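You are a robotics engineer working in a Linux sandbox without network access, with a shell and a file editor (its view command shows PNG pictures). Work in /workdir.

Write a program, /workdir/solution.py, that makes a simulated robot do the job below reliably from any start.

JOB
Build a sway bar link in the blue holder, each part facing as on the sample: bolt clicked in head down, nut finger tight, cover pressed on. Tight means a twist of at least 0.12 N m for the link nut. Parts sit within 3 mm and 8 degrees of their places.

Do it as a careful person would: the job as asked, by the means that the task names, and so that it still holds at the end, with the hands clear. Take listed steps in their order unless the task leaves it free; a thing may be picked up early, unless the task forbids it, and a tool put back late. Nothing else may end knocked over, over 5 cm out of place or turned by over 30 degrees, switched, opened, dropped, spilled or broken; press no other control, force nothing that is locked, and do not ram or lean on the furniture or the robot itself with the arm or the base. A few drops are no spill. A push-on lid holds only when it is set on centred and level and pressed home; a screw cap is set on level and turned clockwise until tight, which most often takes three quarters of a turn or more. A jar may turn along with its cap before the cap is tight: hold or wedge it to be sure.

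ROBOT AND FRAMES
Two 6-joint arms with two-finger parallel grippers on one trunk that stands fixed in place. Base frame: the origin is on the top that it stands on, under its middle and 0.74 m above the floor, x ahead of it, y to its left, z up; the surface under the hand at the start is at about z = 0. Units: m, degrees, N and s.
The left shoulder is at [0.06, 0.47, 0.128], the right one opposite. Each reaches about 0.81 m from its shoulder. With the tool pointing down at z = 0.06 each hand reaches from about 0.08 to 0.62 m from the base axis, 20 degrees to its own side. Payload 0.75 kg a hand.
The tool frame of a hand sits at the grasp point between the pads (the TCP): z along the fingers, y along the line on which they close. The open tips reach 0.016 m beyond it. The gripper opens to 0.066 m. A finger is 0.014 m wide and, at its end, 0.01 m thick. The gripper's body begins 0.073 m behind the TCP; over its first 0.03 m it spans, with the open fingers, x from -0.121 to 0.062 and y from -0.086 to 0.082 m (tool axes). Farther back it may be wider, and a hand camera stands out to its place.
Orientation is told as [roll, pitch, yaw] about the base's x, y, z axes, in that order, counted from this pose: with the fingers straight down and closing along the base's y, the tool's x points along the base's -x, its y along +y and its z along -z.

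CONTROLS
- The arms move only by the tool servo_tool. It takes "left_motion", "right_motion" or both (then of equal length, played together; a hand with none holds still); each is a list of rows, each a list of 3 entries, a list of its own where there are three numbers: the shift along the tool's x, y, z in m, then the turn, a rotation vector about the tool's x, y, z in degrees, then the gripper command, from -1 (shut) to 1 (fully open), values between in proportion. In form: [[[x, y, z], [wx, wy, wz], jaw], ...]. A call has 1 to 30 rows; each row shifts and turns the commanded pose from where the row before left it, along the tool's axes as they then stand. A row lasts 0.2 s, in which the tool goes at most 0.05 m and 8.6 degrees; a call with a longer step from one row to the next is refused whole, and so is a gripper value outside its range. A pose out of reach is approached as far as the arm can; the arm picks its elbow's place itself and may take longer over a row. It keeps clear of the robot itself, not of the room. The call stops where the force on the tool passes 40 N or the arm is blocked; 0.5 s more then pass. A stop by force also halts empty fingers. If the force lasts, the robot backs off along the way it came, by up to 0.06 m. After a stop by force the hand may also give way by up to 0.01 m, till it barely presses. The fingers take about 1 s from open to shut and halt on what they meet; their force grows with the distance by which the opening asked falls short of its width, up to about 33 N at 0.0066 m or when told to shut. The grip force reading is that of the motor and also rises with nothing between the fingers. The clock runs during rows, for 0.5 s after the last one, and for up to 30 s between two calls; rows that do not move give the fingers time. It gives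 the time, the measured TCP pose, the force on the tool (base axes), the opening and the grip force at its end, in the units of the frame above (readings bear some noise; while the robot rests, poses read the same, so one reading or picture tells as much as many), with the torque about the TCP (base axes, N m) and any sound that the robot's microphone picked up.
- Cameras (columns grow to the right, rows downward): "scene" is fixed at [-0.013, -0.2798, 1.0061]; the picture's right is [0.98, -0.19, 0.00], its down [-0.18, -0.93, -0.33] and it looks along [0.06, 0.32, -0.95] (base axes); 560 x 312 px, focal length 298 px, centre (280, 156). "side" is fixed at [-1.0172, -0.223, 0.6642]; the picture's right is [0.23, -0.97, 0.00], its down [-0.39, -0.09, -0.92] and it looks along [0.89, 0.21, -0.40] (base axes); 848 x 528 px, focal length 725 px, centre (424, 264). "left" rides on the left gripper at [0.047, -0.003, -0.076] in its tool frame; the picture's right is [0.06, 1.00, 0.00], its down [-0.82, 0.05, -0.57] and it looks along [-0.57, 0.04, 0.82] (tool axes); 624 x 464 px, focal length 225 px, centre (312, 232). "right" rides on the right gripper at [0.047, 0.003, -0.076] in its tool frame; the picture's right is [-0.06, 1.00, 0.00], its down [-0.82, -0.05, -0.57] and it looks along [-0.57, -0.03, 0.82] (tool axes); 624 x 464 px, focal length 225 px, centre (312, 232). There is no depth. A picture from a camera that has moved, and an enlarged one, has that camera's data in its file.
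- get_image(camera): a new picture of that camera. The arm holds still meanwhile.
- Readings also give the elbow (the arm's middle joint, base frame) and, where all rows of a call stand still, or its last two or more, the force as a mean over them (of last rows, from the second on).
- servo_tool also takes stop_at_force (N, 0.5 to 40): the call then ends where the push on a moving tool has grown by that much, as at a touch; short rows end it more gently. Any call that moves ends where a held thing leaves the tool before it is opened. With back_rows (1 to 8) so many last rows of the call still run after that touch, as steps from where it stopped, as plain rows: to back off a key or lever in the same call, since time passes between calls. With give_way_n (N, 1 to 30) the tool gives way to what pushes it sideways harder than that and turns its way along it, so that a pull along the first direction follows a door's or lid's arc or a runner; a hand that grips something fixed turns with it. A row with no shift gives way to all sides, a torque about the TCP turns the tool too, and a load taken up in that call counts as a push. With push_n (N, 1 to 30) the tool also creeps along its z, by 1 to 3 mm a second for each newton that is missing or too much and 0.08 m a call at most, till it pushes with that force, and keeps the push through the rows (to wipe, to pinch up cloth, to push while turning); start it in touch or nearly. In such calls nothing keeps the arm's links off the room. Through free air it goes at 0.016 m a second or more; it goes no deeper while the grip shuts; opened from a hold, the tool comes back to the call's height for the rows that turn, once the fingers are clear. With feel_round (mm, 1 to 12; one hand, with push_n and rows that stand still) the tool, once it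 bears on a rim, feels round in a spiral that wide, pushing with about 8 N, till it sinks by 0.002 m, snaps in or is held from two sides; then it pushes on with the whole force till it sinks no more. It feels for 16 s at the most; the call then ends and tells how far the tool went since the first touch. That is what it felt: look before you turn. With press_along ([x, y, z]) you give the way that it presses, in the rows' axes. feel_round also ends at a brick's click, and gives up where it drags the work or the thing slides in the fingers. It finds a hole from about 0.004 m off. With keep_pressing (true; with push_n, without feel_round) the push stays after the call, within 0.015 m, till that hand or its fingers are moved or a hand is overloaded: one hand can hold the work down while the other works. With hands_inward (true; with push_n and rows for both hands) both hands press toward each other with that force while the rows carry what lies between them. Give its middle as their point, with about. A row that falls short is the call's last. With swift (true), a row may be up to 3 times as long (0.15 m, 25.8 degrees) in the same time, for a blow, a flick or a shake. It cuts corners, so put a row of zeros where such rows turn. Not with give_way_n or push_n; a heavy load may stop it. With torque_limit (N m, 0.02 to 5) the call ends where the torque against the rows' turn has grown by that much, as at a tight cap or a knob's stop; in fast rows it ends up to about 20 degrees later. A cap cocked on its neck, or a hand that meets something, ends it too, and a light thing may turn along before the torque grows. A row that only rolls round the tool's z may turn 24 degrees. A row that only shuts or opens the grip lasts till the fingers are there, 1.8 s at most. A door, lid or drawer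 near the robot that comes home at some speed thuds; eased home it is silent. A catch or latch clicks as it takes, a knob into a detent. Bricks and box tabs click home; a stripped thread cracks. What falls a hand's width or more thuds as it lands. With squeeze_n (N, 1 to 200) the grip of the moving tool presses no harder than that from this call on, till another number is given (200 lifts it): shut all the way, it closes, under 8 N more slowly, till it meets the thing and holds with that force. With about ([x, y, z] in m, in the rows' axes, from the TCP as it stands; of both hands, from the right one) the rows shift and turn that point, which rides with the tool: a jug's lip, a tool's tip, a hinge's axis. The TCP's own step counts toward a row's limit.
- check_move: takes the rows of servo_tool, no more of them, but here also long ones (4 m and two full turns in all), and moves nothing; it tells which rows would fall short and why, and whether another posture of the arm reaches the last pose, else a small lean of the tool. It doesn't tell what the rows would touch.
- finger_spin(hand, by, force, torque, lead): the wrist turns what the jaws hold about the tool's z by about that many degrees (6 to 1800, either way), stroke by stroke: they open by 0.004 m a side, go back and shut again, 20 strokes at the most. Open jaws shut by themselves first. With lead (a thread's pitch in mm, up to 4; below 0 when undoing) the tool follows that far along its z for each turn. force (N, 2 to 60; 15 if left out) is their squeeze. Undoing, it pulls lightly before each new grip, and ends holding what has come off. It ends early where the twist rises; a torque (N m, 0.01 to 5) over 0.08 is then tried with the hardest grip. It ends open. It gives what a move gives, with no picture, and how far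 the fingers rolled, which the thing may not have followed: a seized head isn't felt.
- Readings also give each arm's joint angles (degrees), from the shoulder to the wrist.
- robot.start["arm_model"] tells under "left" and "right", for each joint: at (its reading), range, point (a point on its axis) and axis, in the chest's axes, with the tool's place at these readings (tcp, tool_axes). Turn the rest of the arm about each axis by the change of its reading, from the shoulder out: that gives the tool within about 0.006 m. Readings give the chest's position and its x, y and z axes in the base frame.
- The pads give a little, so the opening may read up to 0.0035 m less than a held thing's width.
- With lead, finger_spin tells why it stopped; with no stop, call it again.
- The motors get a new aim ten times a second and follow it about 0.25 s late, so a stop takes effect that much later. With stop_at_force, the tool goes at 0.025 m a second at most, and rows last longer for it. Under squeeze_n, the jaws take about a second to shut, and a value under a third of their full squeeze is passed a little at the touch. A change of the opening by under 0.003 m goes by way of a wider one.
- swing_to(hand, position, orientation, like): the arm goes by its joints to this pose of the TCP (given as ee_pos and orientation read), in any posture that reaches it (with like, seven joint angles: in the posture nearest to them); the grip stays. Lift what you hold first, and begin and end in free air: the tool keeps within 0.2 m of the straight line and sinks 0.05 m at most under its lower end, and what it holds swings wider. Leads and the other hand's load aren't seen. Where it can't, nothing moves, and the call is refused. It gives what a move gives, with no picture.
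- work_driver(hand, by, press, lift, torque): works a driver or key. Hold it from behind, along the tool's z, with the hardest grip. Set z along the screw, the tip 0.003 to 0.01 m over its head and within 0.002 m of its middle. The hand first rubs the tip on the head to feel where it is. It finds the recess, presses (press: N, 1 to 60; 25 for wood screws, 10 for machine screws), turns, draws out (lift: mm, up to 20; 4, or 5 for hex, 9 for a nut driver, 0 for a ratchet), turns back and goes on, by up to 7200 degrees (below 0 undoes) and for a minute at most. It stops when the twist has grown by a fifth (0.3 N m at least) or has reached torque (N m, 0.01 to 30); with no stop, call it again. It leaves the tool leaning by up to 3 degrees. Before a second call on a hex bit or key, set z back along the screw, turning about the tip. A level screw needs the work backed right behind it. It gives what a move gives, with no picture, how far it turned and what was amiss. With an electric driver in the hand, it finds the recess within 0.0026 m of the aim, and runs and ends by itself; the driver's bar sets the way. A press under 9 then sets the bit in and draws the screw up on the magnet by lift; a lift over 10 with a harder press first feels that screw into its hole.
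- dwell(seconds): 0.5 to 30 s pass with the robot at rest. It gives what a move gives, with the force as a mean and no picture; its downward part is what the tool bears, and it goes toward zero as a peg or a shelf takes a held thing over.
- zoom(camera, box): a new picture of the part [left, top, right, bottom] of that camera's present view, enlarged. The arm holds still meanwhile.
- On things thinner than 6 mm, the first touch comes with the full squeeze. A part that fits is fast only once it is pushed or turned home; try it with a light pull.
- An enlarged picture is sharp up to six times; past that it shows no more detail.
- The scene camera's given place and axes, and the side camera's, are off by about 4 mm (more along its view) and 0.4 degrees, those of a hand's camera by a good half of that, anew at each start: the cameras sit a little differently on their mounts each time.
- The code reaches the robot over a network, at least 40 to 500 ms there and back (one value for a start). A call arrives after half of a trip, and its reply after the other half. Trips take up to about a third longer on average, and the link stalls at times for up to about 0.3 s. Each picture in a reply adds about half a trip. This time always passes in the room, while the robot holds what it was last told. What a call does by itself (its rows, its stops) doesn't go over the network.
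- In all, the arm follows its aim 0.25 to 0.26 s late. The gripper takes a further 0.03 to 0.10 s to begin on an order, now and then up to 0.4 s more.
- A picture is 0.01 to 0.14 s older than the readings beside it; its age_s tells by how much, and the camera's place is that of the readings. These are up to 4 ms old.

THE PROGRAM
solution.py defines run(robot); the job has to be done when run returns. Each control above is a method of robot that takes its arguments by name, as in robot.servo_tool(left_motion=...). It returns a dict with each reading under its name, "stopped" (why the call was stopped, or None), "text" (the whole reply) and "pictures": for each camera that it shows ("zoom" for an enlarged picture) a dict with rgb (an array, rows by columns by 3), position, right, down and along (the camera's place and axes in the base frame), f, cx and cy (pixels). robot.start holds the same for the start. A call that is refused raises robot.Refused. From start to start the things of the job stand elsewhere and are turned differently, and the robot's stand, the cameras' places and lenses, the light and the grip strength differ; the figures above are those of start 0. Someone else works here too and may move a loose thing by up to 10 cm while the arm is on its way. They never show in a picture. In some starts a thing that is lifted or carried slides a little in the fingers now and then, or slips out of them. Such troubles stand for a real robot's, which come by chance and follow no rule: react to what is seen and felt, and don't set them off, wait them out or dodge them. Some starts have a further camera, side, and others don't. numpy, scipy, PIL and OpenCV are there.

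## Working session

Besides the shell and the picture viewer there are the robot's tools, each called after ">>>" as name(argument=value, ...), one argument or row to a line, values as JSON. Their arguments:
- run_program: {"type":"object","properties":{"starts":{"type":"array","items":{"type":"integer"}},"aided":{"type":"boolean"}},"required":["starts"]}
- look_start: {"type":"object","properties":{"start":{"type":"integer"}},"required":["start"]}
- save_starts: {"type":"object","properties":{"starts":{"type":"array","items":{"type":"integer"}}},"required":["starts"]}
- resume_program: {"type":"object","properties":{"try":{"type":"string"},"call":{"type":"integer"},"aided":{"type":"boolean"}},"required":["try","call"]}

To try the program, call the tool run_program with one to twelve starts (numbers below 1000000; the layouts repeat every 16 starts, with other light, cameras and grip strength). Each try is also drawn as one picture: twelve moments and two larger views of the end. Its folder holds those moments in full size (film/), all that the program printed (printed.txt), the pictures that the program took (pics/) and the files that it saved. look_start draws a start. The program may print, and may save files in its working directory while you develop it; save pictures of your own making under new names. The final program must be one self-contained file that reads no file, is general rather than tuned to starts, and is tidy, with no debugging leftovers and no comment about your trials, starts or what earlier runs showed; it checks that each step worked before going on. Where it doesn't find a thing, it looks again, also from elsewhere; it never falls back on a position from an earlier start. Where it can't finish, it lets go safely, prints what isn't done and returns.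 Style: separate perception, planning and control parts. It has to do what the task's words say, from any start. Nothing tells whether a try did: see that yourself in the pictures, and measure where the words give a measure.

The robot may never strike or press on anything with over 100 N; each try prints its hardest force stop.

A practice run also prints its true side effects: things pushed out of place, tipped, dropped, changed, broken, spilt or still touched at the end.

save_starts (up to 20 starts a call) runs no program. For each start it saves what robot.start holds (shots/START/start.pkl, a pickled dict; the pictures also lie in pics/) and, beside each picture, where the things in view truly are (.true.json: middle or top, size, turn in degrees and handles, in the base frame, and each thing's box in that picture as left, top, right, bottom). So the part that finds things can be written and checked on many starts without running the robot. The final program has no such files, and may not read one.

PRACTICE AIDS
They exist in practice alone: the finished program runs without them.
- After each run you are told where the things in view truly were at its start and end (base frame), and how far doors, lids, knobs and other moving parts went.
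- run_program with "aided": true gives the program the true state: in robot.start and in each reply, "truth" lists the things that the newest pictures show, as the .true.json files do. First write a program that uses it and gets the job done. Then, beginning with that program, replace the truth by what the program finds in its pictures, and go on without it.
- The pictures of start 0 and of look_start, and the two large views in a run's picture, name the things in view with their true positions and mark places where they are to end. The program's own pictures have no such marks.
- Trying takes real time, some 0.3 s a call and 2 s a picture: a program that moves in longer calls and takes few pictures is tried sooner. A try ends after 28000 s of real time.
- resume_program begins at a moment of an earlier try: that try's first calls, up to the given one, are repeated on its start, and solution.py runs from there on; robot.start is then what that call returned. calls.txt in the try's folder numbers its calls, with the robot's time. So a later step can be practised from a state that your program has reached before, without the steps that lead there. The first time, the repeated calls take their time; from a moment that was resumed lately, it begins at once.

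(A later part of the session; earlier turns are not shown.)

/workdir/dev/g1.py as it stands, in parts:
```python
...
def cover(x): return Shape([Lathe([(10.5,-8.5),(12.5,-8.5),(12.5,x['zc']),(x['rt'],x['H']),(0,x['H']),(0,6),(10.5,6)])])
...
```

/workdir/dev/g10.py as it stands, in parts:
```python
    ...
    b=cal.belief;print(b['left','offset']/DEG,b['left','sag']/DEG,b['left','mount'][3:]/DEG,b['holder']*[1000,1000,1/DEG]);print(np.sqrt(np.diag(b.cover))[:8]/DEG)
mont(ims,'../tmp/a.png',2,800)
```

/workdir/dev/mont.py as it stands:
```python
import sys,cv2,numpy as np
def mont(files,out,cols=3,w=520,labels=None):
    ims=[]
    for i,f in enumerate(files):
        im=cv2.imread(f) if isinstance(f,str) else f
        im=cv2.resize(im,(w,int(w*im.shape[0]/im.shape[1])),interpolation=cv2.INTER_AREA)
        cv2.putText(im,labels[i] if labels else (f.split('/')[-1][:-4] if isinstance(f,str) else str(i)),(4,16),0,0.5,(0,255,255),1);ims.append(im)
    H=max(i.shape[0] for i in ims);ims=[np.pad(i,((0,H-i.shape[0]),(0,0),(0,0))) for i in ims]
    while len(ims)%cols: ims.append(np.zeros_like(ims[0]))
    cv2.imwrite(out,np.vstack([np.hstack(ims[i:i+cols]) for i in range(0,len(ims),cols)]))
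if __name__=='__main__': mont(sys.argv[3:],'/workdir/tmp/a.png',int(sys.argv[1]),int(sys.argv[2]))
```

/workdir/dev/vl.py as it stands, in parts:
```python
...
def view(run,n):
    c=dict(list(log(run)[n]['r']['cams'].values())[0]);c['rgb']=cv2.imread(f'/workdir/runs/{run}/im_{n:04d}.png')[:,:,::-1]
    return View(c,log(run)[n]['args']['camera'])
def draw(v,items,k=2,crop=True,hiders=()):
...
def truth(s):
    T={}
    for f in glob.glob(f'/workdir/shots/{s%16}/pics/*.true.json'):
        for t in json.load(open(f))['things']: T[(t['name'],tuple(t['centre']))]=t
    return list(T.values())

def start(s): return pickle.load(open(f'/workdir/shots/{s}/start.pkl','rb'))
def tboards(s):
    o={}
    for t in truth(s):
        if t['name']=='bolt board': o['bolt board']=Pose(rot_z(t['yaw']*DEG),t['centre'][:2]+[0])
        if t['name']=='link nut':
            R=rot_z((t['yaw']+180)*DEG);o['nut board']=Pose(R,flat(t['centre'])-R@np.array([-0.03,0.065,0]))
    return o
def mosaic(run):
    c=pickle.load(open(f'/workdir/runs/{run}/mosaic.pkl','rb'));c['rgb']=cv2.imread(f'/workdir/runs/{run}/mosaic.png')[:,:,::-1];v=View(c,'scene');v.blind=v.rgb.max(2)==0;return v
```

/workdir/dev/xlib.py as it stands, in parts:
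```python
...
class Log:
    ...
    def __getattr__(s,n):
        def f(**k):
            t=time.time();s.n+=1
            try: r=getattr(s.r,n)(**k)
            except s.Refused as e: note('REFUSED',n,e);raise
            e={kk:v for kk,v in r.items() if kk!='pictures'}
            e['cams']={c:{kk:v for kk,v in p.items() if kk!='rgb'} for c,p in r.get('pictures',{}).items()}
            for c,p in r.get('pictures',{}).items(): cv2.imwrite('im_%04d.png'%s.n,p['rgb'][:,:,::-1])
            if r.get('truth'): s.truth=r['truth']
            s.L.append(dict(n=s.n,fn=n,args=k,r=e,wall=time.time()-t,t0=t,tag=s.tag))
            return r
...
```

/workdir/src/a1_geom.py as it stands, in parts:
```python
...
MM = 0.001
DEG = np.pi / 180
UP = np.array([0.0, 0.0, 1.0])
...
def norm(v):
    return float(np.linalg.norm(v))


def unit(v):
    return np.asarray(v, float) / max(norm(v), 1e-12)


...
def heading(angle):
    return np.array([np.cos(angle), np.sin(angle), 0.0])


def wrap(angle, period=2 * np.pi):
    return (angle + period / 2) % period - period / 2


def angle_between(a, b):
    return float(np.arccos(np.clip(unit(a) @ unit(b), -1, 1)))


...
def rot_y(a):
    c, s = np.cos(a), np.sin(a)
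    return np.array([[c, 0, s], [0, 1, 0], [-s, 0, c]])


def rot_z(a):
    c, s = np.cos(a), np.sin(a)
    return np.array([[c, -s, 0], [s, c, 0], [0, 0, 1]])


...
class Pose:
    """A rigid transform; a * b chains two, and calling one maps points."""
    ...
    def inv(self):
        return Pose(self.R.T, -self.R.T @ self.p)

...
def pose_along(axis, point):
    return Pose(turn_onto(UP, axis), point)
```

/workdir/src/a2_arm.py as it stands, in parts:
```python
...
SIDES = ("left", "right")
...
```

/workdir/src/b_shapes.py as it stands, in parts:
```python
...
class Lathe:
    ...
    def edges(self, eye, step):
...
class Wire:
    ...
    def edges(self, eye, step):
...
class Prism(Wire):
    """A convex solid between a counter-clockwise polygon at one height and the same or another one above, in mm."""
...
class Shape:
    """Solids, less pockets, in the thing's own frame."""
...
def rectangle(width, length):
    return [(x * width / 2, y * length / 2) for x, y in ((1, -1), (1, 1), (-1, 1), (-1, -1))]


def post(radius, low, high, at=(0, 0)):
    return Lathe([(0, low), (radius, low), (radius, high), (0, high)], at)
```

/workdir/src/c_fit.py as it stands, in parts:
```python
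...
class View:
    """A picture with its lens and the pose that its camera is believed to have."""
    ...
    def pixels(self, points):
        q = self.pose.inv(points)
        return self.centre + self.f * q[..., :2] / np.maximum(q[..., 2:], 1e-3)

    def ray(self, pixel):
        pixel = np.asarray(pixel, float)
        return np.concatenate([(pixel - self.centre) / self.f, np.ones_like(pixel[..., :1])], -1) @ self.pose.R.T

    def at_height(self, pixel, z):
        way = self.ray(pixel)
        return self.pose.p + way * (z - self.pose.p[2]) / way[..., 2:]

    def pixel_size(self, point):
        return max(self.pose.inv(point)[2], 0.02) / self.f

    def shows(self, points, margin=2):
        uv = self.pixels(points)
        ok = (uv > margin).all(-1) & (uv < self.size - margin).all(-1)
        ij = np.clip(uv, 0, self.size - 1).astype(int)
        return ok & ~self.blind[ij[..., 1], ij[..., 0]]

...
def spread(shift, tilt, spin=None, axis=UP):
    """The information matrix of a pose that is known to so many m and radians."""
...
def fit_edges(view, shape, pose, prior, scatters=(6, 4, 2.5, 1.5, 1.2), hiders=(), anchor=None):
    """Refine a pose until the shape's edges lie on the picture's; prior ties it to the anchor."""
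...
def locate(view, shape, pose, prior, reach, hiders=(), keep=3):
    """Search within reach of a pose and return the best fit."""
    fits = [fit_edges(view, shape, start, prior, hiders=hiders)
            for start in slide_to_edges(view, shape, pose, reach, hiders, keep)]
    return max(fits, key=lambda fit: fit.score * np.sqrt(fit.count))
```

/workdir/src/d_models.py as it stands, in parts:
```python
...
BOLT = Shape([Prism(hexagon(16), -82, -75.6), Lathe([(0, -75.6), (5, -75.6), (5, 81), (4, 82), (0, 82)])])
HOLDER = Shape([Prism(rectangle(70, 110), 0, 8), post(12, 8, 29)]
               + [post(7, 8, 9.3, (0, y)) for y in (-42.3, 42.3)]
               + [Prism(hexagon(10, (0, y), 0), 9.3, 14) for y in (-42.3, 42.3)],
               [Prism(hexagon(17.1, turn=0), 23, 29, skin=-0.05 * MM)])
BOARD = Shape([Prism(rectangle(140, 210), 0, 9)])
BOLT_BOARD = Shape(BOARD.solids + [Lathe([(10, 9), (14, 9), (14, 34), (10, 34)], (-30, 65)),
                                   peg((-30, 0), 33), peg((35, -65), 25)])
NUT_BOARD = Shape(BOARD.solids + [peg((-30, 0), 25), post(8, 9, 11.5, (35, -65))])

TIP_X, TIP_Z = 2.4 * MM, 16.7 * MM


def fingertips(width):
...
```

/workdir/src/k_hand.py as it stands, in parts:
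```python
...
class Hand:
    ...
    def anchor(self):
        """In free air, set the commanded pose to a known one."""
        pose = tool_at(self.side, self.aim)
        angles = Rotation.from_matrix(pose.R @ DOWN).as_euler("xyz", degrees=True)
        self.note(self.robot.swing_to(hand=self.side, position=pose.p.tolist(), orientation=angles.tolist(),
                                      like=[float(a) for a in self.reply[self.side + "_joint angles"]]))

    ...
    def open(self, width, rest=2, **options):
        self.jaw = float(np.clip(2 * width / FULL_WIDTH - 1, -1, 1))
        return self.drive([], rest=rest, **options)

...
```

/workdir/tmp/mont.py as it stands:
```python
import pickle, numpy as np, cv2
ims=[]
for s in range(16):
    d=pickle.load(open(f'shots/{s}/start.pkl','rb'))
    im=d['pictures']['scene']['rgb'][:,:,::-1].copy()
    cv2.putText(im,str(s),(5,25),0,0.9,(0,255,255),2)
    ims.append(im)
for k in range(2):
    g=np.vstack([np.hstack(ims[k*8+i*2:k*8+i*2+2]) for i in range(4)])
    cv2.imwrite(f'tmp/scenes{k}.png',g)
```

View /workdir/tmp/a.png

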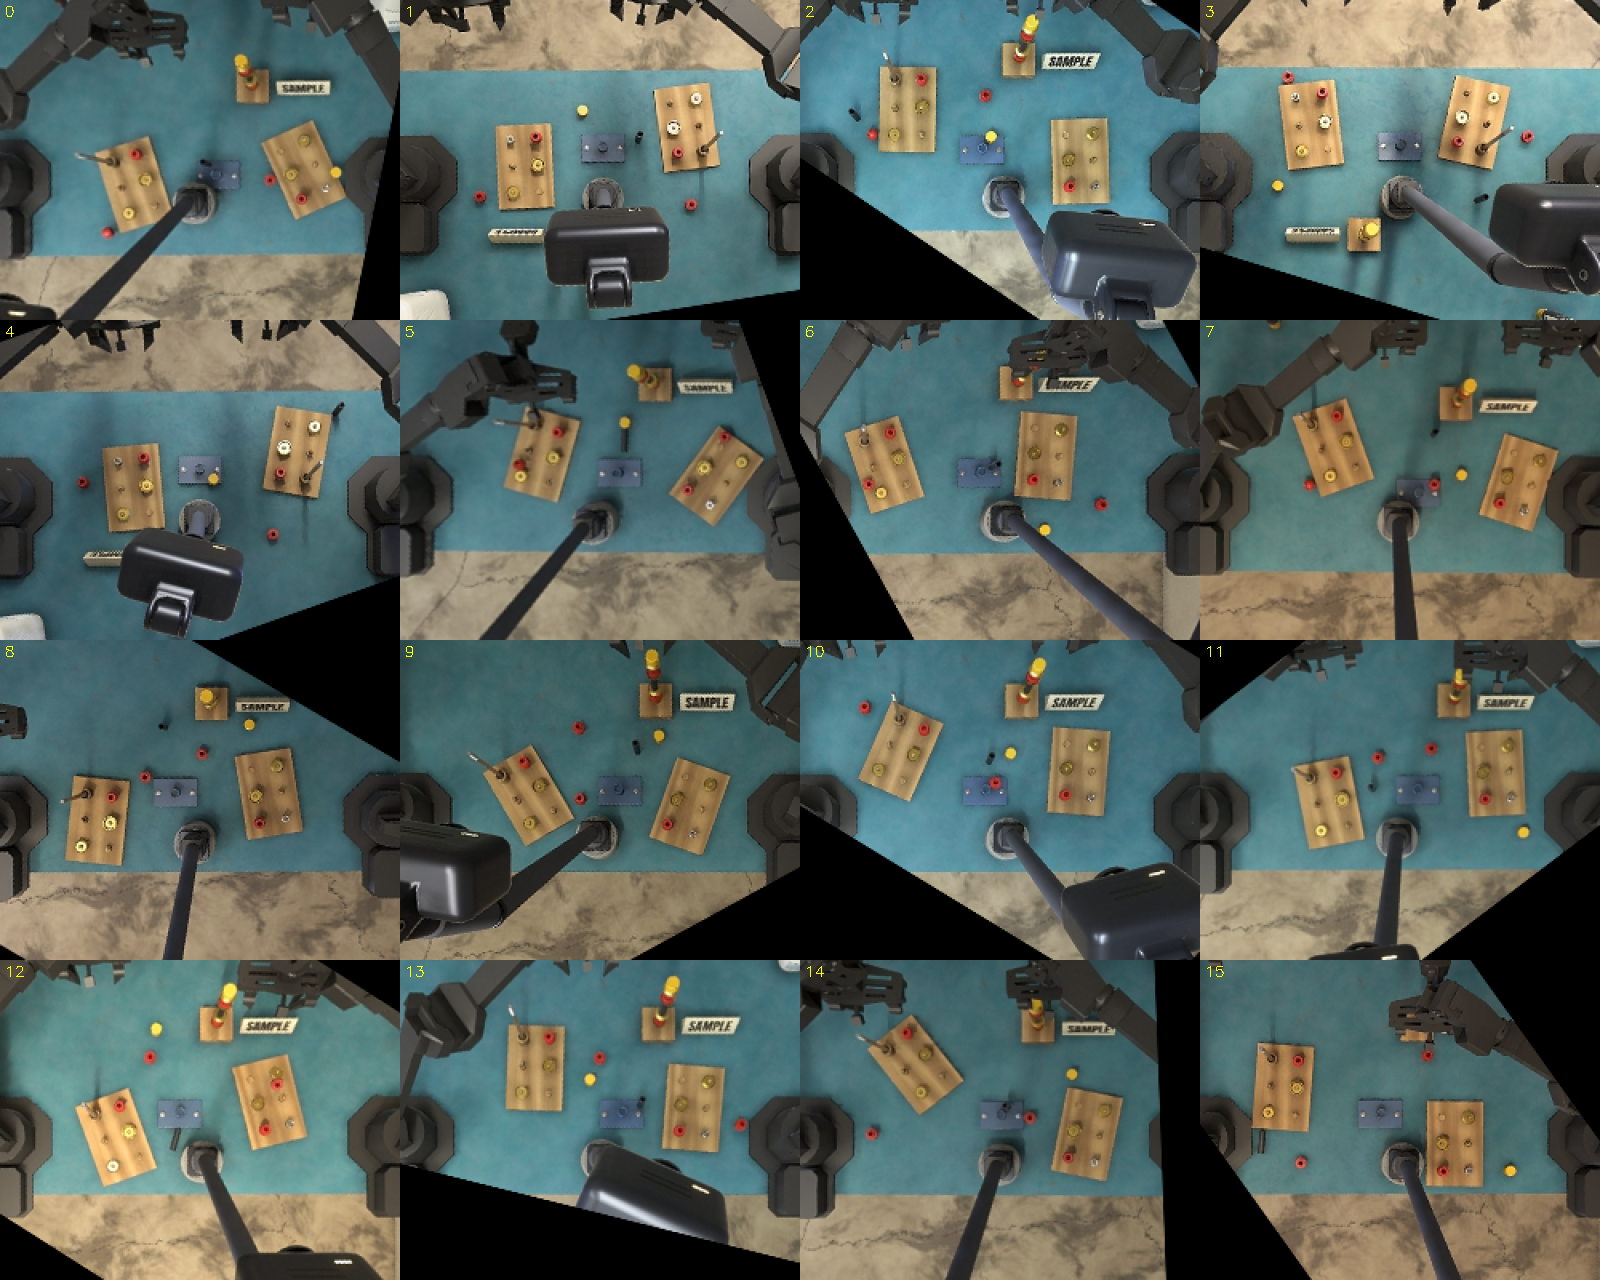

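```bash
cd /workdir/src; python3 - <<'E'
p='d_models.py';s=open(p).read()
s=s.replace("HOLDER = Shape([Prism(rectangle(70, 110), 0, 8), post(12, 8, 29)]","HOLDER = Shape([Prism(rectangle(69.4, 109.4), 0, 7.7), post(12, 8, 29)]").replace("(-42.3, 42.3)","(-42, 42)")
for n in ('WASHER','BUSHING','SPACER','COVER','NUT','BOLT'):
    s=s.replace("\n%s = Shape("%n,"\n%s_SHAPE = Shape("%n)
s=s.replace("TIP_X, TIP_Z =",'''

class Kind:
    """A kind of part: its shape and colour, and the (tilt in degrees, height in mm) at which it can lie."""

    def __init__(self, name, shape, colour, count, width, rests, two_ended=False):
        self.name, self.shape, self.colour, self.count = name, shape, colour, count
        self.width, self.rests, self.two_ended = width * MM, rests, two_ended
        self.radius, self.half = max(shape.high[:2]), shape.high[2]


WASHER = Kind("washer", WASHER_SHAPE, "gold", 4, 32, [(0, 3.5), (180, 3.3)])
BUSHING = Kind("bushing", BUSHING_SHAPE, "red", 4, 27, [(0, 10), (180, 10), (90, 13.5), (60, 13), (120, 13)])
SPACER = Kind("spacer", SPACER_SHAPE, "black", 1, 15, [(0, 27.5), (90, 7.5)], two_ended=True)
COVER = Kind("cover", COVER_SHAPE, "yellow", 1, 25, [(0, 8.5), (180, 8.3), (90, 12.5)])
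NUT = Kind("nut", NUT_SHAPE, "steel", 1, 17, [(0, 4), (90, 8.5)], two_ended=True)
BOLT = Kind("bolt", BOLT_SHAPE, "steel", 1, 10, [(91, 6.5)])
KINDS = (BUSHING, COVER, SPACER, WASHER, NUT, BOLT)
FLIPPED = rot_y(np.pi)
FIXTURES = {"holder": HOLDER, "bolt board": BOLT_BOARD, "nut board": NUT_BOARD}
SHARED_PEGS = [(BUSHING, Pose(FLIPPED, (0.035, 0.065, 0.029))), (WASHER, Pose(None, (0.035, 0, 0.0225))),
               (WASHER, Pose(FLIPPED, (-0.03, -0.065, 0.018)))]
PEGGED = {"bolt board": SHARED_PEGS + [(BOLT, Pose(None, (-0.03, 0.065, 0.091)))],
          "nut board": SHARED_PEGS + [(NUT, Pose(None, (-0.03, 0.065, 0.023)))], "holder": []}
SAMPLE = Shape([Prism(rectangle(84, 84), 0, 22), post(20, 22, 192)])
POLE = Shape([post(24, 0, 800), post(54, 0, 50), post(46, 50, 108)])
TIP_X, TIP_Z =''').replace("post(8, 9, 11.5, (35, -65))])\n\n\n\n","post(8, 9, 11.5, (35, -65))])\n\n\n")
open(p,'w').write(s)
E
cat > g_detect.py <<'E'


# ======================================================================
# Perception: finding things in a view
# ======================================================================

CELL = 2 * MM
PLAN = np.stack(np.meshgrid(np.arange(-0.25, 0.45, CELL), np.arange(-0.45, 0.45, CELL), indexing="ij"), -1)


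def disc(radius):
    return cv2.getStructuringElement(cv2.MORPH_ELLIPSE, (2 * int(max(radius, 1)) + 1,) * 2)


def silhouette(view, shape, pose):
    mask = np.zeros(view.blind.shape, np.uint8)
    for solid in shape.solids:
        points = pose(solid.edges(pose.inv(view.pose.p), 10 * MM)[0])
        points = points[view.pose.inv(points)[:, 2] > 0.03]
        if len(points) > 2:
            cv2.fillConvexPoly(mask, cv2.convexHull(np.clip(view.pixels(points), -2e4, 2e4).astype(np.int32)), 1)
    return mask > 0


def colour_masks(view):
    """Which pixels have the colours of the table and of the things on it."""
    smooth = cv2.GaussianBlur(view.rgb.astype(np.float32) / 255, (0, 0), 0.8)
    hue, saturation, value = cv2.split(cv2.cvtColor(smooth, cv2.COLOR_RGB2HSV))
    teal = (hue > 150) & (hue < 208) & (saturation > 0.18) & ~view.blind
    table_hue, table_value = (np.median(x[teal]) if teal.sum() > 500 else usual for x, usual in ((hue, 190), (value, 0.5)))
    masks = {"table": (np.abs(hue - table_hue) < 14) & (saturation > 0.18) & (value > 0.45 * table_value),
             "blue": (hue > table_hue + 14) & (hue < 240) & (saturation > 0.22) & (value > 0.5 * table_value),
             "wood": (hue > 18) & (hue < 44) & (saturation > 0.33) & (saturation < 0.72),
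             "red": ((hue < 13) | (hue > 340)) & (saturation > 0.45) & (value > 0.15),
             "yellow": (hue > 35) & (hue < 62) & (saturation > 0.64) & (value > 0.9 * table_value),
             "gold": (hue > 40) & (hue < 70) & (saturation > 0.35),
             "black": (value < 0.62 * table_value) & (value * saturation < 0.14 * table_value),
             "steel": (saturation < 0.22) & (value > 0.6 * table_value),
             "pale": (saturation < 0.36) & (value > 1.1 * table_value) & ((hue < 150) | (saturation < 0.12))}
    return {name: mask & ~view.blind for name, mask in masks.items()}


def from_above(view, mask, z):
    """A mask of the picture as it falls on the plan of the table, for things at a height."""
    points = np.dstack([PLAN, np.full(PLAN.shape[:2], z)])
    uv = (view.pixels(points) - 0.5).astype(np.float32)
    return cv2.remap(mask.astype(np.float32), uv[..., 0], uv[..., 1], cv2.INTER_LINEAR)


def best_slabs(own, table, shape, count):
    """Poses at which a rectangular plate best covers its own colour with the table around it."""
    half = shape.high[:2] / CELL
    span = np.arange(-int(norm(half)) - 8, int(norm(half)) + 9)
    cells = np.stack(np.meshgrid(span, span, indexing="ij"), -1)
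    best, best_yaw = np.full(own.shape, -9.0), np.zeros(own.shape)
    for yaw in np.arange(0, 180, 5) * DEG:
        beyond = (np.abs(cells @ rot_z(yaw)[:2, :2]) - half).max(-1)
        inside, ring = beyond < 0, (beyond > 1) & (beyond < 7)
        kernel = (inside / inside.sum() - 0.7 * ring / ring.sum()).astype(np.float32)
        score = cv2.filter2D(own - table, -1, kernel, borderType=cv2.BORDER_CONSTANT)
        best_yaw[score > best], best = yaw, np.maximum(best, score)
    found = []
    for _ in range(count):
        cell = np.unravel_index(best.argmax(), best.shape)
        if best[cell] > 0.75:
            found.append(Pose(rot_z(best_yaw[cell]), np.r_[PLAN[cell], 0]))
        best[np.linalg.norm(PLAN - PLAN[cell], axis=-1) < 2 * min(shape.high[:2])] = -9
    return found


def fit_flat(view, shape, pose, reach=8 * MM):
    """Fit a shape that stands level at a known height."""
    loose = view.source in SIDES
    return locate(view, shape, pose, spread((0.02, 0.02, 0.01 if loose else 0.002), (2 if loose else 0.3) * DEG, 5 * DEG),
                  reach, keep=2)


def find_holder(view, masks):
    slabs = best_slabs(from_above(view, masks["blue"], 0.008), from_above(view, masks["table"], 0), HOLDER, 3)
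    return max((fit_flat(view, HOLDER, pose) for pose in slabs), key=lambda fit: fit.score, default=None)


def find_boards(view, masks):
    """Fits of the parts boards by name; what stands on the pegs tells which is which, and which way round."""
    found = {}
    for slab in best_slabs(from_above(view, masks["wood"], 0.009), from_above(view, masks["table"], 0), BOARD, 2):
        slab, votes = fit_flat(view, BOARD, slab).pose, []
        for name in ("bolt board", "nut board"):
            for pose in (slab, slab * Pose(rot_z(np.pi))):
                parts = [fit_edges(view, kind.shape, pose * place, spread(2 * MM, 2 * DEG), (3, 2, 1.2))
                         for kind, place in PEGGED[name]]
                fit = fit_edges(view, FIXTURES[name], pose, spread(2 * MM, 0.5 * DEG), (2, 1.2))
                votes.append((fit.score + sum(part.score for part in parts), min(p.count for p in parts), name, fit))
        vote, least_seen, name, fit = max(votes, key=lambda v: v[0])
        if least_seen > 0 and fit.score > 0.3 and vote > 1.9:
            found[name] = fit
        find_boards.votes = [round(v[0], 2) for v in votes]
    return found


def find_sample(view, masks, boards):
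    """The sample's foot: a wooden square under a column with red bushings and a yellow cover."""
    def share(mask, z, radius):
        kernel = disc(radius / CELL).astype(np.float32)
        return cv2.filter2D(from_above(view, mask, z), -1, kernel / kernel.sum())
    wood = masks["wood"].copy()
    for board in boards:
        wood &= ~silhouette(view, BOARD, board)
    foot = share(wood | masks["red"] | masks["gold"], 0.02, 0.038) - share(masks["table"], 0.02, 0.038)
    stack = sum(share(masks[colour], z, 0.008) for colour, z in (("red", 0.05), ("red", 0.15), ("yellow", 0.18)))
    score = foot + 0.4 * stack + 0.3 * share(masks["table"], 0, 0.08)
    cell = np.unravel_index(score.argmax(), score.shape)
    find_sample.score = (score[cell], foot[cell], stack[cell])
    return np.r_[PLAN[cell], 0] if foot[cell] > 0.45 and stack[cell] > 0.8 else None


def find_table(view, masks):
    """Cells of the plan that the view shows to be the table's top."""
    return cv2.morphologyEx((from_above(view, masks["table"], 0) > 0.5).astype(np.uint8), cv2.MORPH_OPEN, disc(3)) > 0


def find_clutter(view, masks, table):
    """Boxes around pale things on the table that have no part in the job, such as the sign."""
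    pale = ((from_above(view, masks["pale"], 0.02) > 0.5) & table).astype(np.uint8)
    pale = cv2.morphologyEx(cv2.morphologyEx(pale, cv2.MORPH_CLOSE, disc(4)), cv2.MORPH_OPEN, disc(5))
    boxes = []
    for outline in cv2.findContours(pale, cv2.RETR_EXTERNAL, cv2.CHAIN_APPROX_SIMPLE)[0]:
        middle, size, turn = cv2.minAreaRect(outline[:, 0, ::-1].astype(np.float32))
        middle = PLAN[0, 0] + np.array(middle) * CELL
        if norm(middle) > 0.08 and max(size) * CELL > 0.05:
            boxes.append((Pose(rot_z(turn * DEG), np.r_[middle, 0.024]), np.r_[np.array(size) * CELL / 2 + 3 * MM, 0.024]))
    return boxes


def blobs(view, mask, kind):
    """(pixel, way across the table) of patches of a mask that are about as large as a part."""
    ground = view.at_height(view.size / 2, 0) if view.ray(view.size / 2)[2] < -0.3 else view.pose(0.3 * UP)
    scale = view.pixel_size(ground)
    mask = cv2.morphologyEx(mask.astype(np.uint8), cv2.MORPH_CLOSE, disc(1.5 * MM / scale))
    if kind is SPACER:
        mask &= 1 - cv2.dilate(cv2.morphologyEx(mask, cv2.MORPH_OPEN, disc(0.018 / scale)), disc(2 * MM / scale))
    mask = cv2.morphologyEx(mask, cv2.MORPH_OPEN, disc((3 if kind is SPACER else 0.7) * MM / scale))
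    found = []
    for outline in cv2.findContours(mask, cv2.RETR_EXTERNAL, cv2.CHAIN_APPROX_SIMPLE)[0]:
        middle, size, turn = cv2.minAreaRect(outline)
        point = view.at_height(middle, 0.015)
        extent = np.array(size) * view.pixel_size(point)
        if view.ray(middle)[2] < -0.2 and 0.45 * kind.width < extent.min() and extent.max() < 1.6 * kind.shape.size:
            along = heading(turn * DEG + (size[1] > size[0]) * np.pi / 2)[:2]
            found.append((np.array(middle) + 0.5, unit(view.at_height(middle + 3 * along, 0.015) - point)))
    return found


def resting_poses(view, kind, pixel, floor, way=None):
    """The ways that a part seen at a pixel may lie; floor gives the height of what is under a point."""
    poses = []
    for tilt, height in kind.rests:
        point = view.at_height(pixel, height * MM)
        point = view.at_height(pixel, height * MM + floor(point))
        if tilt % 180 == 0:
            ways = [heading(0)]
        elif way is not None and kind.half > 2 * kind.radius:
            ways = [way] if kind.two_ended else [way, -way]
        else:
            ways = [heading(a * DEG) for a in range(0, 180 if kind.two_ended else 360, 45)]
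        poses += [pose_along(np.cos(tilt * DEG) * UP + np.sin(tilt * DEG) * w, point) for w in ways]
    return [pose * Pose(rot_z(a * DEG)) for pose in poses for a in ((0, 20, 40) if kind is NUT else (0,))]


def best_fit(view, kind, poses, hiders=(), height=4 * MM, tilt=12 * DEG):
    """The best fit of a part from several first guesses."""
    def refine(pose, anchor, scatters):
        prior = spread((0.01, 0.01, height), tilt, 20 * DEG, anchor.axis)
        return fit_edges(view, kind.shape, pose, prior, scatters, hiders, anchor)
    rough = max(3.0, 1.5 * MM / view.pixel_size(poses[0].p))
    first = sorted(((refine(pose, pose, (rough, 0.6 * rough, 2)), pose) for pose in poses), key=lambda x: -x[0].score)
    fits = [refine(fit.pose, anchor, (0.6 * rough, 0.4 * rough + 1, 2, 1.5, 1.2)) for fit, anchor in first[:5]]
    best_fit.all = fits
    return max(fits, key=lambda fit: fit.score)
E
cd ../dev; cat > g11.py <<'E'
from vl import *
fs=sorted(glob.glob('../runs/0*/mosaic.png'));ims=[]
if len(sys.argv)>1: fs=[f for f in fs if any(a in f for a in sys.argv[1:])]
for f in fs:
    run=f.split('/')[2];s=int(run.split('start')[1]);v=mosaic(run);t0=time.time()
    v.blind|=silhouette(v,POLE,Pose());m=colour_masks(v)
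    h=find_holder(v,m);b=find_boards(v,m);sm=find_sample(v,m,[x.pose for x in b.values()]);tb=tboards(s)
    tab=find_table(v,m);hull=np.zeros(tab.shape,np.uint8);cv2.fillConvexPoly(hull,cv2.convexHull(cv2.findNonZero(tab.astype(np.uint8))),1)
    cl=find_clutter(v,m,hull>0)
    print(s,'holder',h and (h.pose.p[:2]*1000,round(h.score,2)),[(k[0],round(x.score,2),k in tb and (round(norm(x.pose.p-tb[k].p)*1000),round(wrap(x.pose.yaw-tb[k].yaw)/DEG))) for k,x in b.items()],find_boards.votes,'sample',sm,np.array(find_sample.score),[(p.p[:2],hh[:2]*2) for p,hh in cl],'%.1fs'%(time.time()-t0))
    items=[(FIXTURES[k],x.pose) for k,x in b.items()]+([(HOLDER,h.pose)] if h else [])
    def floor(p): return max([0]+[sh.solids[0].offset[-1] for sh,po in items if (np.abs(po.inv(p)[:2])<sh.high[:2]).all()])
    ex=silhouette(v,SAMPLE,Pose(None,sm)) if sm is not None else np.zeros_like(v.blind)
    for k in (BUSHING,COVER,SPACER,WASHER):
        o=[]
        for px,way in blobs(v,m[k.colour]&~ex,k):
            f=best_fit(v,k,resting_poses(v,k,px,floor,way),height=2*MM)
            T=[t for t in truth(s) if k.name in t['name'].replace('washer fluid','')];t=min(T,key=lambda t:norm(t['centre']-f.pose.p),default=None)
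            d=t and norm(t['centre']-f.pose.p)
            o.append('%s%.2f t%d/%s'%('' if t and d<0.02 else 'X',f.score,angle_between(f.pose.axis,UP)/DEG,t['tilt'] if t and d<0.02 else '-'));items.append((k.shape,f.pose))
        print('   ',k.name,o,end='')
    print(' %.1fs'%(time.time()-t0))
    ims.append(draw(v,items,k=1,crop=False))
mont(ims[:6],'../tmp/a.png',3,620)
E
OPENBLAS_NUM_THREADS=1 python3 g11.py
```

```text
19 holder (array([136.46,   1.97]), 0.5) [('n', 0.76, (6, 0)), ('b', 0.69, (8, 1))] [3.42, 1.46, 3.27, 1.68] sample [-0.09  0.09  0.  ] [1.52 0.98 1.  ] [(array([-0.08,  0.22]), array([0.13, 0.03]))] 2.3s
    bushing ['0.53 t175/0', '0.75 t175/180', '0.70 t174/180', '0.61 t177/0']    cover ['0.47 t10/0', 'X0.57 t8/-', 'X0.61 t6/-', 'X0.42 t83/-']Traceback (most recent call last):
  File "/workdir/dev/g11.py", line 17, in <module>
    f=best_fit(v,k,resting_poses(v,k,px,floor,way),height=2*MM)
                   ~~~~~~~~~~~~~^^^^^^^^^^^^^^^^^^
  File "g_detect.py", line 159, in resting_poses
  File "/workdir/dev/g11.py", line 12, in floor
    def floor(p): return max([0]+[sh.solids[0].offset[-1] for sh,po in items if (np.abs(po.inv(p)[:2])<sh.high[:2]).all()])
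                                  ^^^^^^^^^^^^^^^^^^^
AttributeError: 'Lathe' object has no attribute 'offset'
```

```bash
cd /workdir/dev; sed -i 's/for sh,po in items if (np.abs/for sh,po in items[:3] if sh.size>0.12 and (np.abs/' g11.py; OPENBLAS_NUM_THREADS=1 python3 g11.py
```

```text
19 holder (array([136.46,   1.97]), 0.5) [('n', 0.76, (6, 0)), ('b', 0.69, (8, 1))] [3.42, 1.46, 3.27, 1.68] sample [-0.09  0.09  0.  ] [1.52 0.98 1.  ] [(array([-0.08,  0.22]), array([0.13, 0.03]))] 2.4s
    bushing ['0.53 t175/0', '0.75 t175/180', '0.70 t174/180', '0.61 t177/0']    cover ['0.47 t10/0', 'X0.57 t8/-', 'X0.61 t6/-', 'X0.42 t83/-']    spacer ['X0.16 t89/-', 'X0.15 t3/-', 'X0.18 t0/-', 'X0.36 t85/-', 'X0.29 t9/-', 'X0.24 t98/-', 'X0.35 t86/-', 'X0.21 t104/-']    washer ['X0.34 t11/-', '0.61 t175/180', '0.84 t170/0', '0.75 t9/0', '0.75 t173/180'] 5.5s
20 holder (array([126.48,  -1.17]), 0.48) [('n', 0.79, (7, 0)), ('b', 0.72, (8, 0))] [3.23, 1.37, 2.98, 1.57] sample [-0.08  0.09  0.  ] [1.66 0.91 1.58] [(array([-0.09,  0.21]), array([0.13, 0.03]))] 2.5s
    bushing ['0.68 t176/180', '0.72 t177/180', '0.62 t176/180']    cover ['X0.42 t96/-', 'X0.61 t8/-', '0.55 t3/0', 'X0.55 t171/-', 'X0.42 t86/-', 'X0.36 t68/-']    spacer ['X0.49 t106/-', 'X0.16 t3/-', 'X0.22 t9/-', 'X0.12 t92/-', 'X0.09 t2/-', '0.73 t3/0', '0.39 t6/0', 'X0.26 t3/-', 'X0.21 t6/-', 'X0.49 t3/-', 'X0.26 t12/-', 'X0.14 t90/-']    washer ['0.53 t176/180', '0.81 t176/0', 'X0.36 t164/-', '0.69 t8/0', '0.71 t172/180', 'X0.34 t11/-'] 6.5s
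21 holder (array([123.23, -56.06]), 0.62) [('b', 0.72, (7, 0)), ('n', 0.67, (8, 0))] [2.72, 1.47, 3.3, 1.57] sample [ 0.33 -0.14  0.  ] [1.89 0.89 2.08] [(array([ 0.34, -0.27]), array([0.14, 0.04]))] 2.7s
    bushing ['0.56 t168/28', '0.70 t179/180', '0.68 t179/180', '0.59 t177/0']    cover ['X0.60 t6/-', 'X0.51 t17/-', '0.54 t1/0', 'X0.33 t83/-', 'X0.29 t3/-']    spacer ['X0.17 t101/-', 'X0.49 t20/-', 'X0.48 t1/-', 'X0.54 t6/-', 'X0.25 t80/-', 'X0.34 t9/-', '0.70 t88/90', 'X0.21 t4/-', 'X0.42 t6/-', 'X0.35 t1/-', 'X0.28 t8/-']    washer ['0.54 t167/180', '0.75 t164/0', '0.62 t163/0', 'X0.37 t165/-', '0.65 t175/180', 'X0.31 t14/-'] 7.1s
25 holder (array([121.21, -50.17]), 0.62) [('n', 0.78, (2, 0)), ('b', 0.71, (0, 0))] [1.38, 3.34, 1.62, 3.25] sample [ 0.33 -0.14  0.  ] [1.85 0.9  2.  ] [(array([ 0.33, -0.27]), array([0.14, 0.04]))] 3.1s
    bushing ['0.71 t179/180', '0.74 t178/180', '0.57 t174/0', '0.64 t177/180']    cover ['X0.49 t6/-', 'X0.61 t3/-', '0.51 t2/0', 'X0.34 t97/-', 'X0.64 t4/-', 'X0.35 t90/-']    spacer ['X0.12 t90/-', 'X0.13 t4/-', 'X0.23 t78/-', 'X0.20 t3/-', 'X0.14 t10/-', 'X0.34 t9/-', 'X0.24 t84/-', '0.52 t1/0', 'X0.22 t93/-', 'X0.43 t7/-', 'X0.13 t87/-', 'X0.19 t9/-', 'X0.34 t76/-', 'X0.23 t5/-', 'X0.23 t3/-']    washer ['X0.33 t23/-', '0.63 t174/180', 'X0.38 t8/-'] 7.7s
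27 holder (array([125.64, -49.89]), 0.51) [('n', 0.77, (12, -1))] [1.05, 2.57, 1.08, 2.36] sample [ 0.33 -0.14  0.  ] [2.01 0.91 2.34] [(array([ 0.34, -0.26]), array([0.13, 0.04]))] 2.5s
    bushing ['0.74 t179/180', '0.65 t175/0', '0.64 t175/0', 'X0.71 t177/-']    cover ['0.55 t3/0', 'X0.35 t90/-']    spacer ['X0.26 t5/-', 'X0.41 t7/-', 'X0.50 t1/-', 'X0.44 t2/-', 'X0.51 t1/-', 'X0.21 t1/-', 'X0.48 t112/-', 'X0.48 t17/-', 'X0.31 t5/-', 'X0.10 t5/-', 'X0.21 t86/-', 'X0.28 t9/-', 'X0.48 t5/-', 'X0.39 t83/-', 'X0.28 t93/-']    washer ['X0.29 t160/-', 'X0.13 t169/-', 'X0.09 t174/-', '0.65 t7/0', 'X0.16 t176/-', 'X0.23 t11/-', 'X0.17 t9/-', 'X0.27 t7/-', 'X0.38 t8/-'] 7.5s
```

```bash
cd /workdir/dev; cat > g12.py <<'E'
from vl import *
def show(v):
    m=colour_masks(v);o=np.full(v.rgb.shape,128,np.uint8)
    for k,c in dict(table=(150,150,0),blue=(255,0,0),wood=(40,90,150),steel=(200,200,200),pale=(255,255,255),black=(0,0,0),gold=(0,160,160),yellow=(0,255,255),red=(0,0,255)).items(): o[m[k]]=c
    return o
if __name__=='__main__':
    ims=[]
    for s in (19,25,27):
        v=mosaic(f'006_start{s}');ims.append(show(v))
    for n in (86,96,102): ims.append(show(view('004_start7',n)))
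    mont(ims,'../tmp/a.png',3,620)
E
python3 g12.py
```

```text
(no output)
```

View /workdir/tmp/a.png

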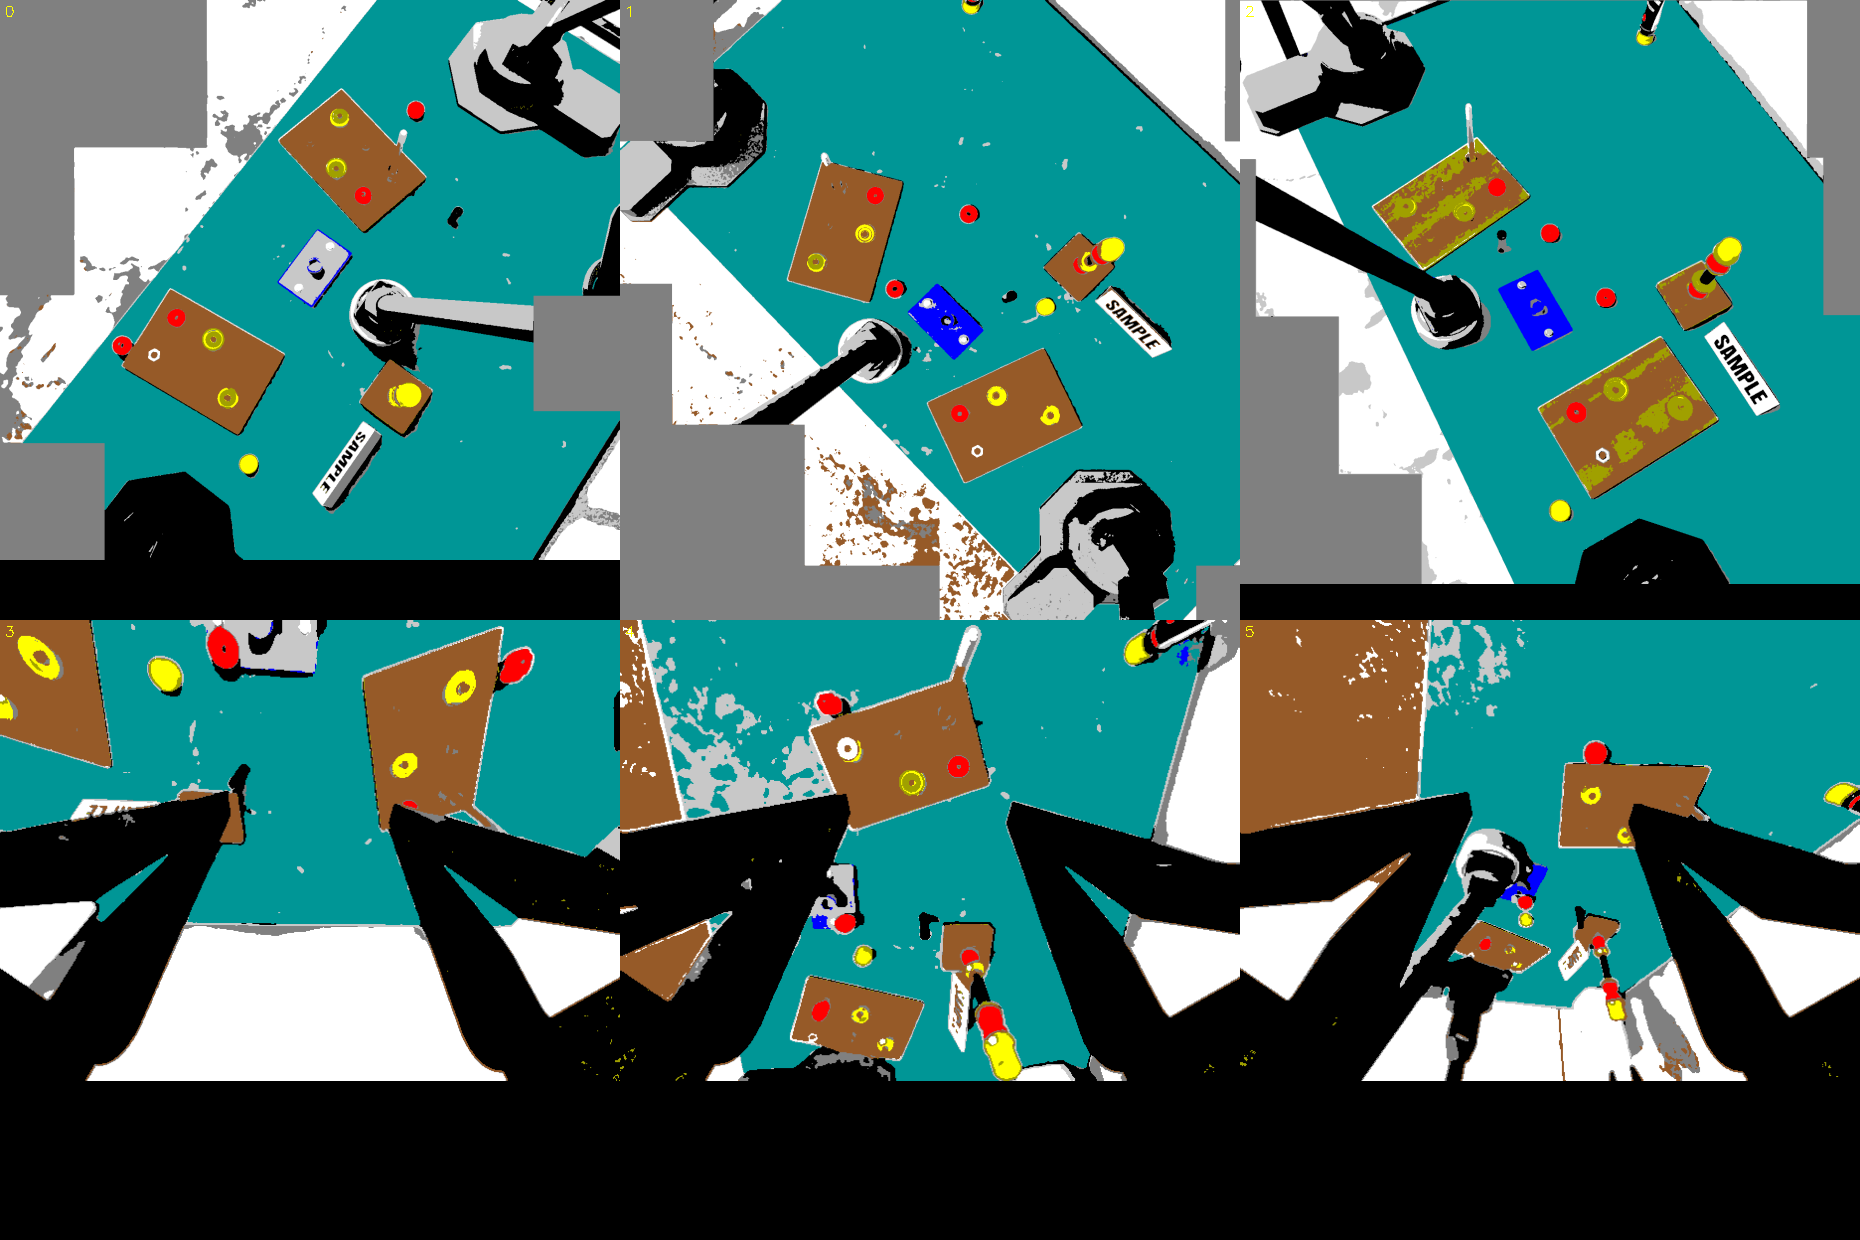

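```bash
cd /workdir/dev; cat > /tmp/t.py <<'E'
import sys; sys.path.insert(0,'/workdir/dev')
from vl import *
def bal(v):
    x=cv2.GaussianBlur(v.rgb.astype(np.float32),(0,0),0.6);t=(x[...,1]>1.15*x[...,0]+3)&(x[...,2]>1.1*x[...,0]+3)&(x[...,2]<1.3*x[...,1])&~v.blind
    med=np.median(x[t],0);return x/med*np.array([0.28,0.47,0.53],np.float32),med
HP={}
D={k:[] for k in ('table','wood','cover','washer','bushing','spacer','holder','floor','sign')}
V=[(s,mosaic(f'006_start{s}')) for s in (19,20,21,25,27)]+[(s,View(start(s)['pictures']['scene'],'scene')) for s in range(16)]
for s,v in V:
    x,med=bal(v);H=cv2.cvtColor(x.astype(np.float32),cv2.COLOR_RGB2HSV)
    def at(P):
        P=np.atleast_2d(P);P=P[v.shows(P)];u=v.pixels(P).astype(int);h=H[u[:,1],u[:,0]].copy();h[:,0]=(h[:,0]+60)%360-60;return h
    rng=np.random.default_rng(0)
    for p in tboards(s).values(): D['wood'].append(np.median(at(p(rng.uniform(-1,1,(50,3))*[0.06,0.09,0]+[0,0,0.009])),0))
    D['floor'].append(np.median(at(rng.uniform(-1,1,(50,3))*[0.02,0.3,0]+[0.38 if s%16 in(1,3,4) else -0.16,0,0]),0))
    D['table']+=list(at(rng.uniform(-1,1,(10,3))*[0.03,0.02,0]+[0.23,0.0,0]))
    m=colour_masks(v);m['blue']=(H[...,0]>206)&(H[...,0]<245)&(H[...,1]>0.25);m['table']=(abs(H[...,0]-194)<11)&(H[...,1]>0.25)
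    sl=best_slabs(from_above(v,m['blue'],0.008),from_above(v,m['table'],0),HOLDER,1)
    if sl: D['holder'].append(np.median(at(sl[0](rng.uniform(-1,1,(50,3))*[0.03,0.05,0]+[0,0,0.008])),0));HP[s]=(sl[0].p[:2]*1000).round().tolist()
    if s>15:
        for k,name in ((COVER,'cover'),(WASHER,'washer'),(BUSHING,'bushing'),(SPACER,'spacer')):
            for t in truth(s):
                if name in t['name'].replace('washer fluid',''):
                    po=pose_along(UP if name!='spacer' or t['tilt']==0 else heading(t['yaw']*DEG),t['centre']);po=locate(v,k.shape,po,spread(0.003,3*DEG),0.014).pose
                    sil=cv2.erode(silhouette(v,k.shape,po).astype(np.uint8),disc(2))>0;h=H[sil];h[:,0]=(h[:,0]+60)%360-60;D[name]+=list(h[::7])
for k,d in D.items():
    if d: print(k,len(d),'H',np.nanpercentile(np.array(d)[:,0],[3,15,50,85,97]).round(),'S',np.nanpercentile(np.array(d)[:,1],[3,15,50,85,97]),'V',np.nanpercentile(np.array(d)[:,2],[3,15,50,85,97]))
print(HP)
E
OPENBLAS_NUM_THREADS=1 python3 /tmp/t.py 2>&1 | grep -v Warn
```

```text
table 210 H [134. 193. 194. 195. 196.] S [0.4  0.43 0.45 0.49 0.52] V [0.49 0.54 0.58 0.63 0.71]
wood 38 H [37. 37. 38. 40. 41.] S [0.35 0.38 0.42 0.42 0.43] V [0.58 0.61 0.65 0.7  0.73]
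cover 606 H [48. 49. 50. 50. 51.] S [0.67 0.69 0.75 0.78 0.79] V [0.55 0.84 0.9  0.97 0.98]
washer 3373 H [38. 42. 47. 52. 77.] S [0.33 0.42 0.56 0.68 0.85] V [0.35 0.45 0.63 0.9  1.17]
bushing 2474 H [ 0.  2.  3.  4. 13.] S [0.53 0.61 0.71 0.8  0.93] V [0.13 0.33 0.65 0.8  0.85]
spacer 521 H [ 67. 179. 197. 209. 219.] S [0.06 0.09 0.18 0.44 0.58] V [0.02 0.09 0.18 0.25 0.32]
holder 21 H [211. 213. 214. 214. 215.] S [0.32 0.35 0.4  0.44 0.45] V [0.4  0.47 0.54 0.57 0.62]
floor 21 H [ 44.  46.  49.  53. 204.] S [0.13 0.14 0.16 0.17 0.18] V [0.5  0.54 0.6  0.66 0.66]
{19: [136.0, 2.0], 20: [126.0, 0.0], 21: [124.0, -56.0], 25: [122.0, -50.0], 27: [126.0, -50.0], 0: [62.0, -44.0], 1: [130.0, -6.0], 2: [126.0, 46.0], 3: [134.0, 2.0], 4: [126.0, 2.0], 5: [120.0, -48.0], 6: [118.0, 56.0], 7: [72.0, -44.0], 8: [120.0, 60.0], 9: [124.0, -48.0], 10: [124.0, 40.0], 11: [126.0, -42.0], 12: [116.0, 52.0], 13: [116.0, -52.0], 14: [112.0, -2.0], 15: [118.0, 52.0]}
```

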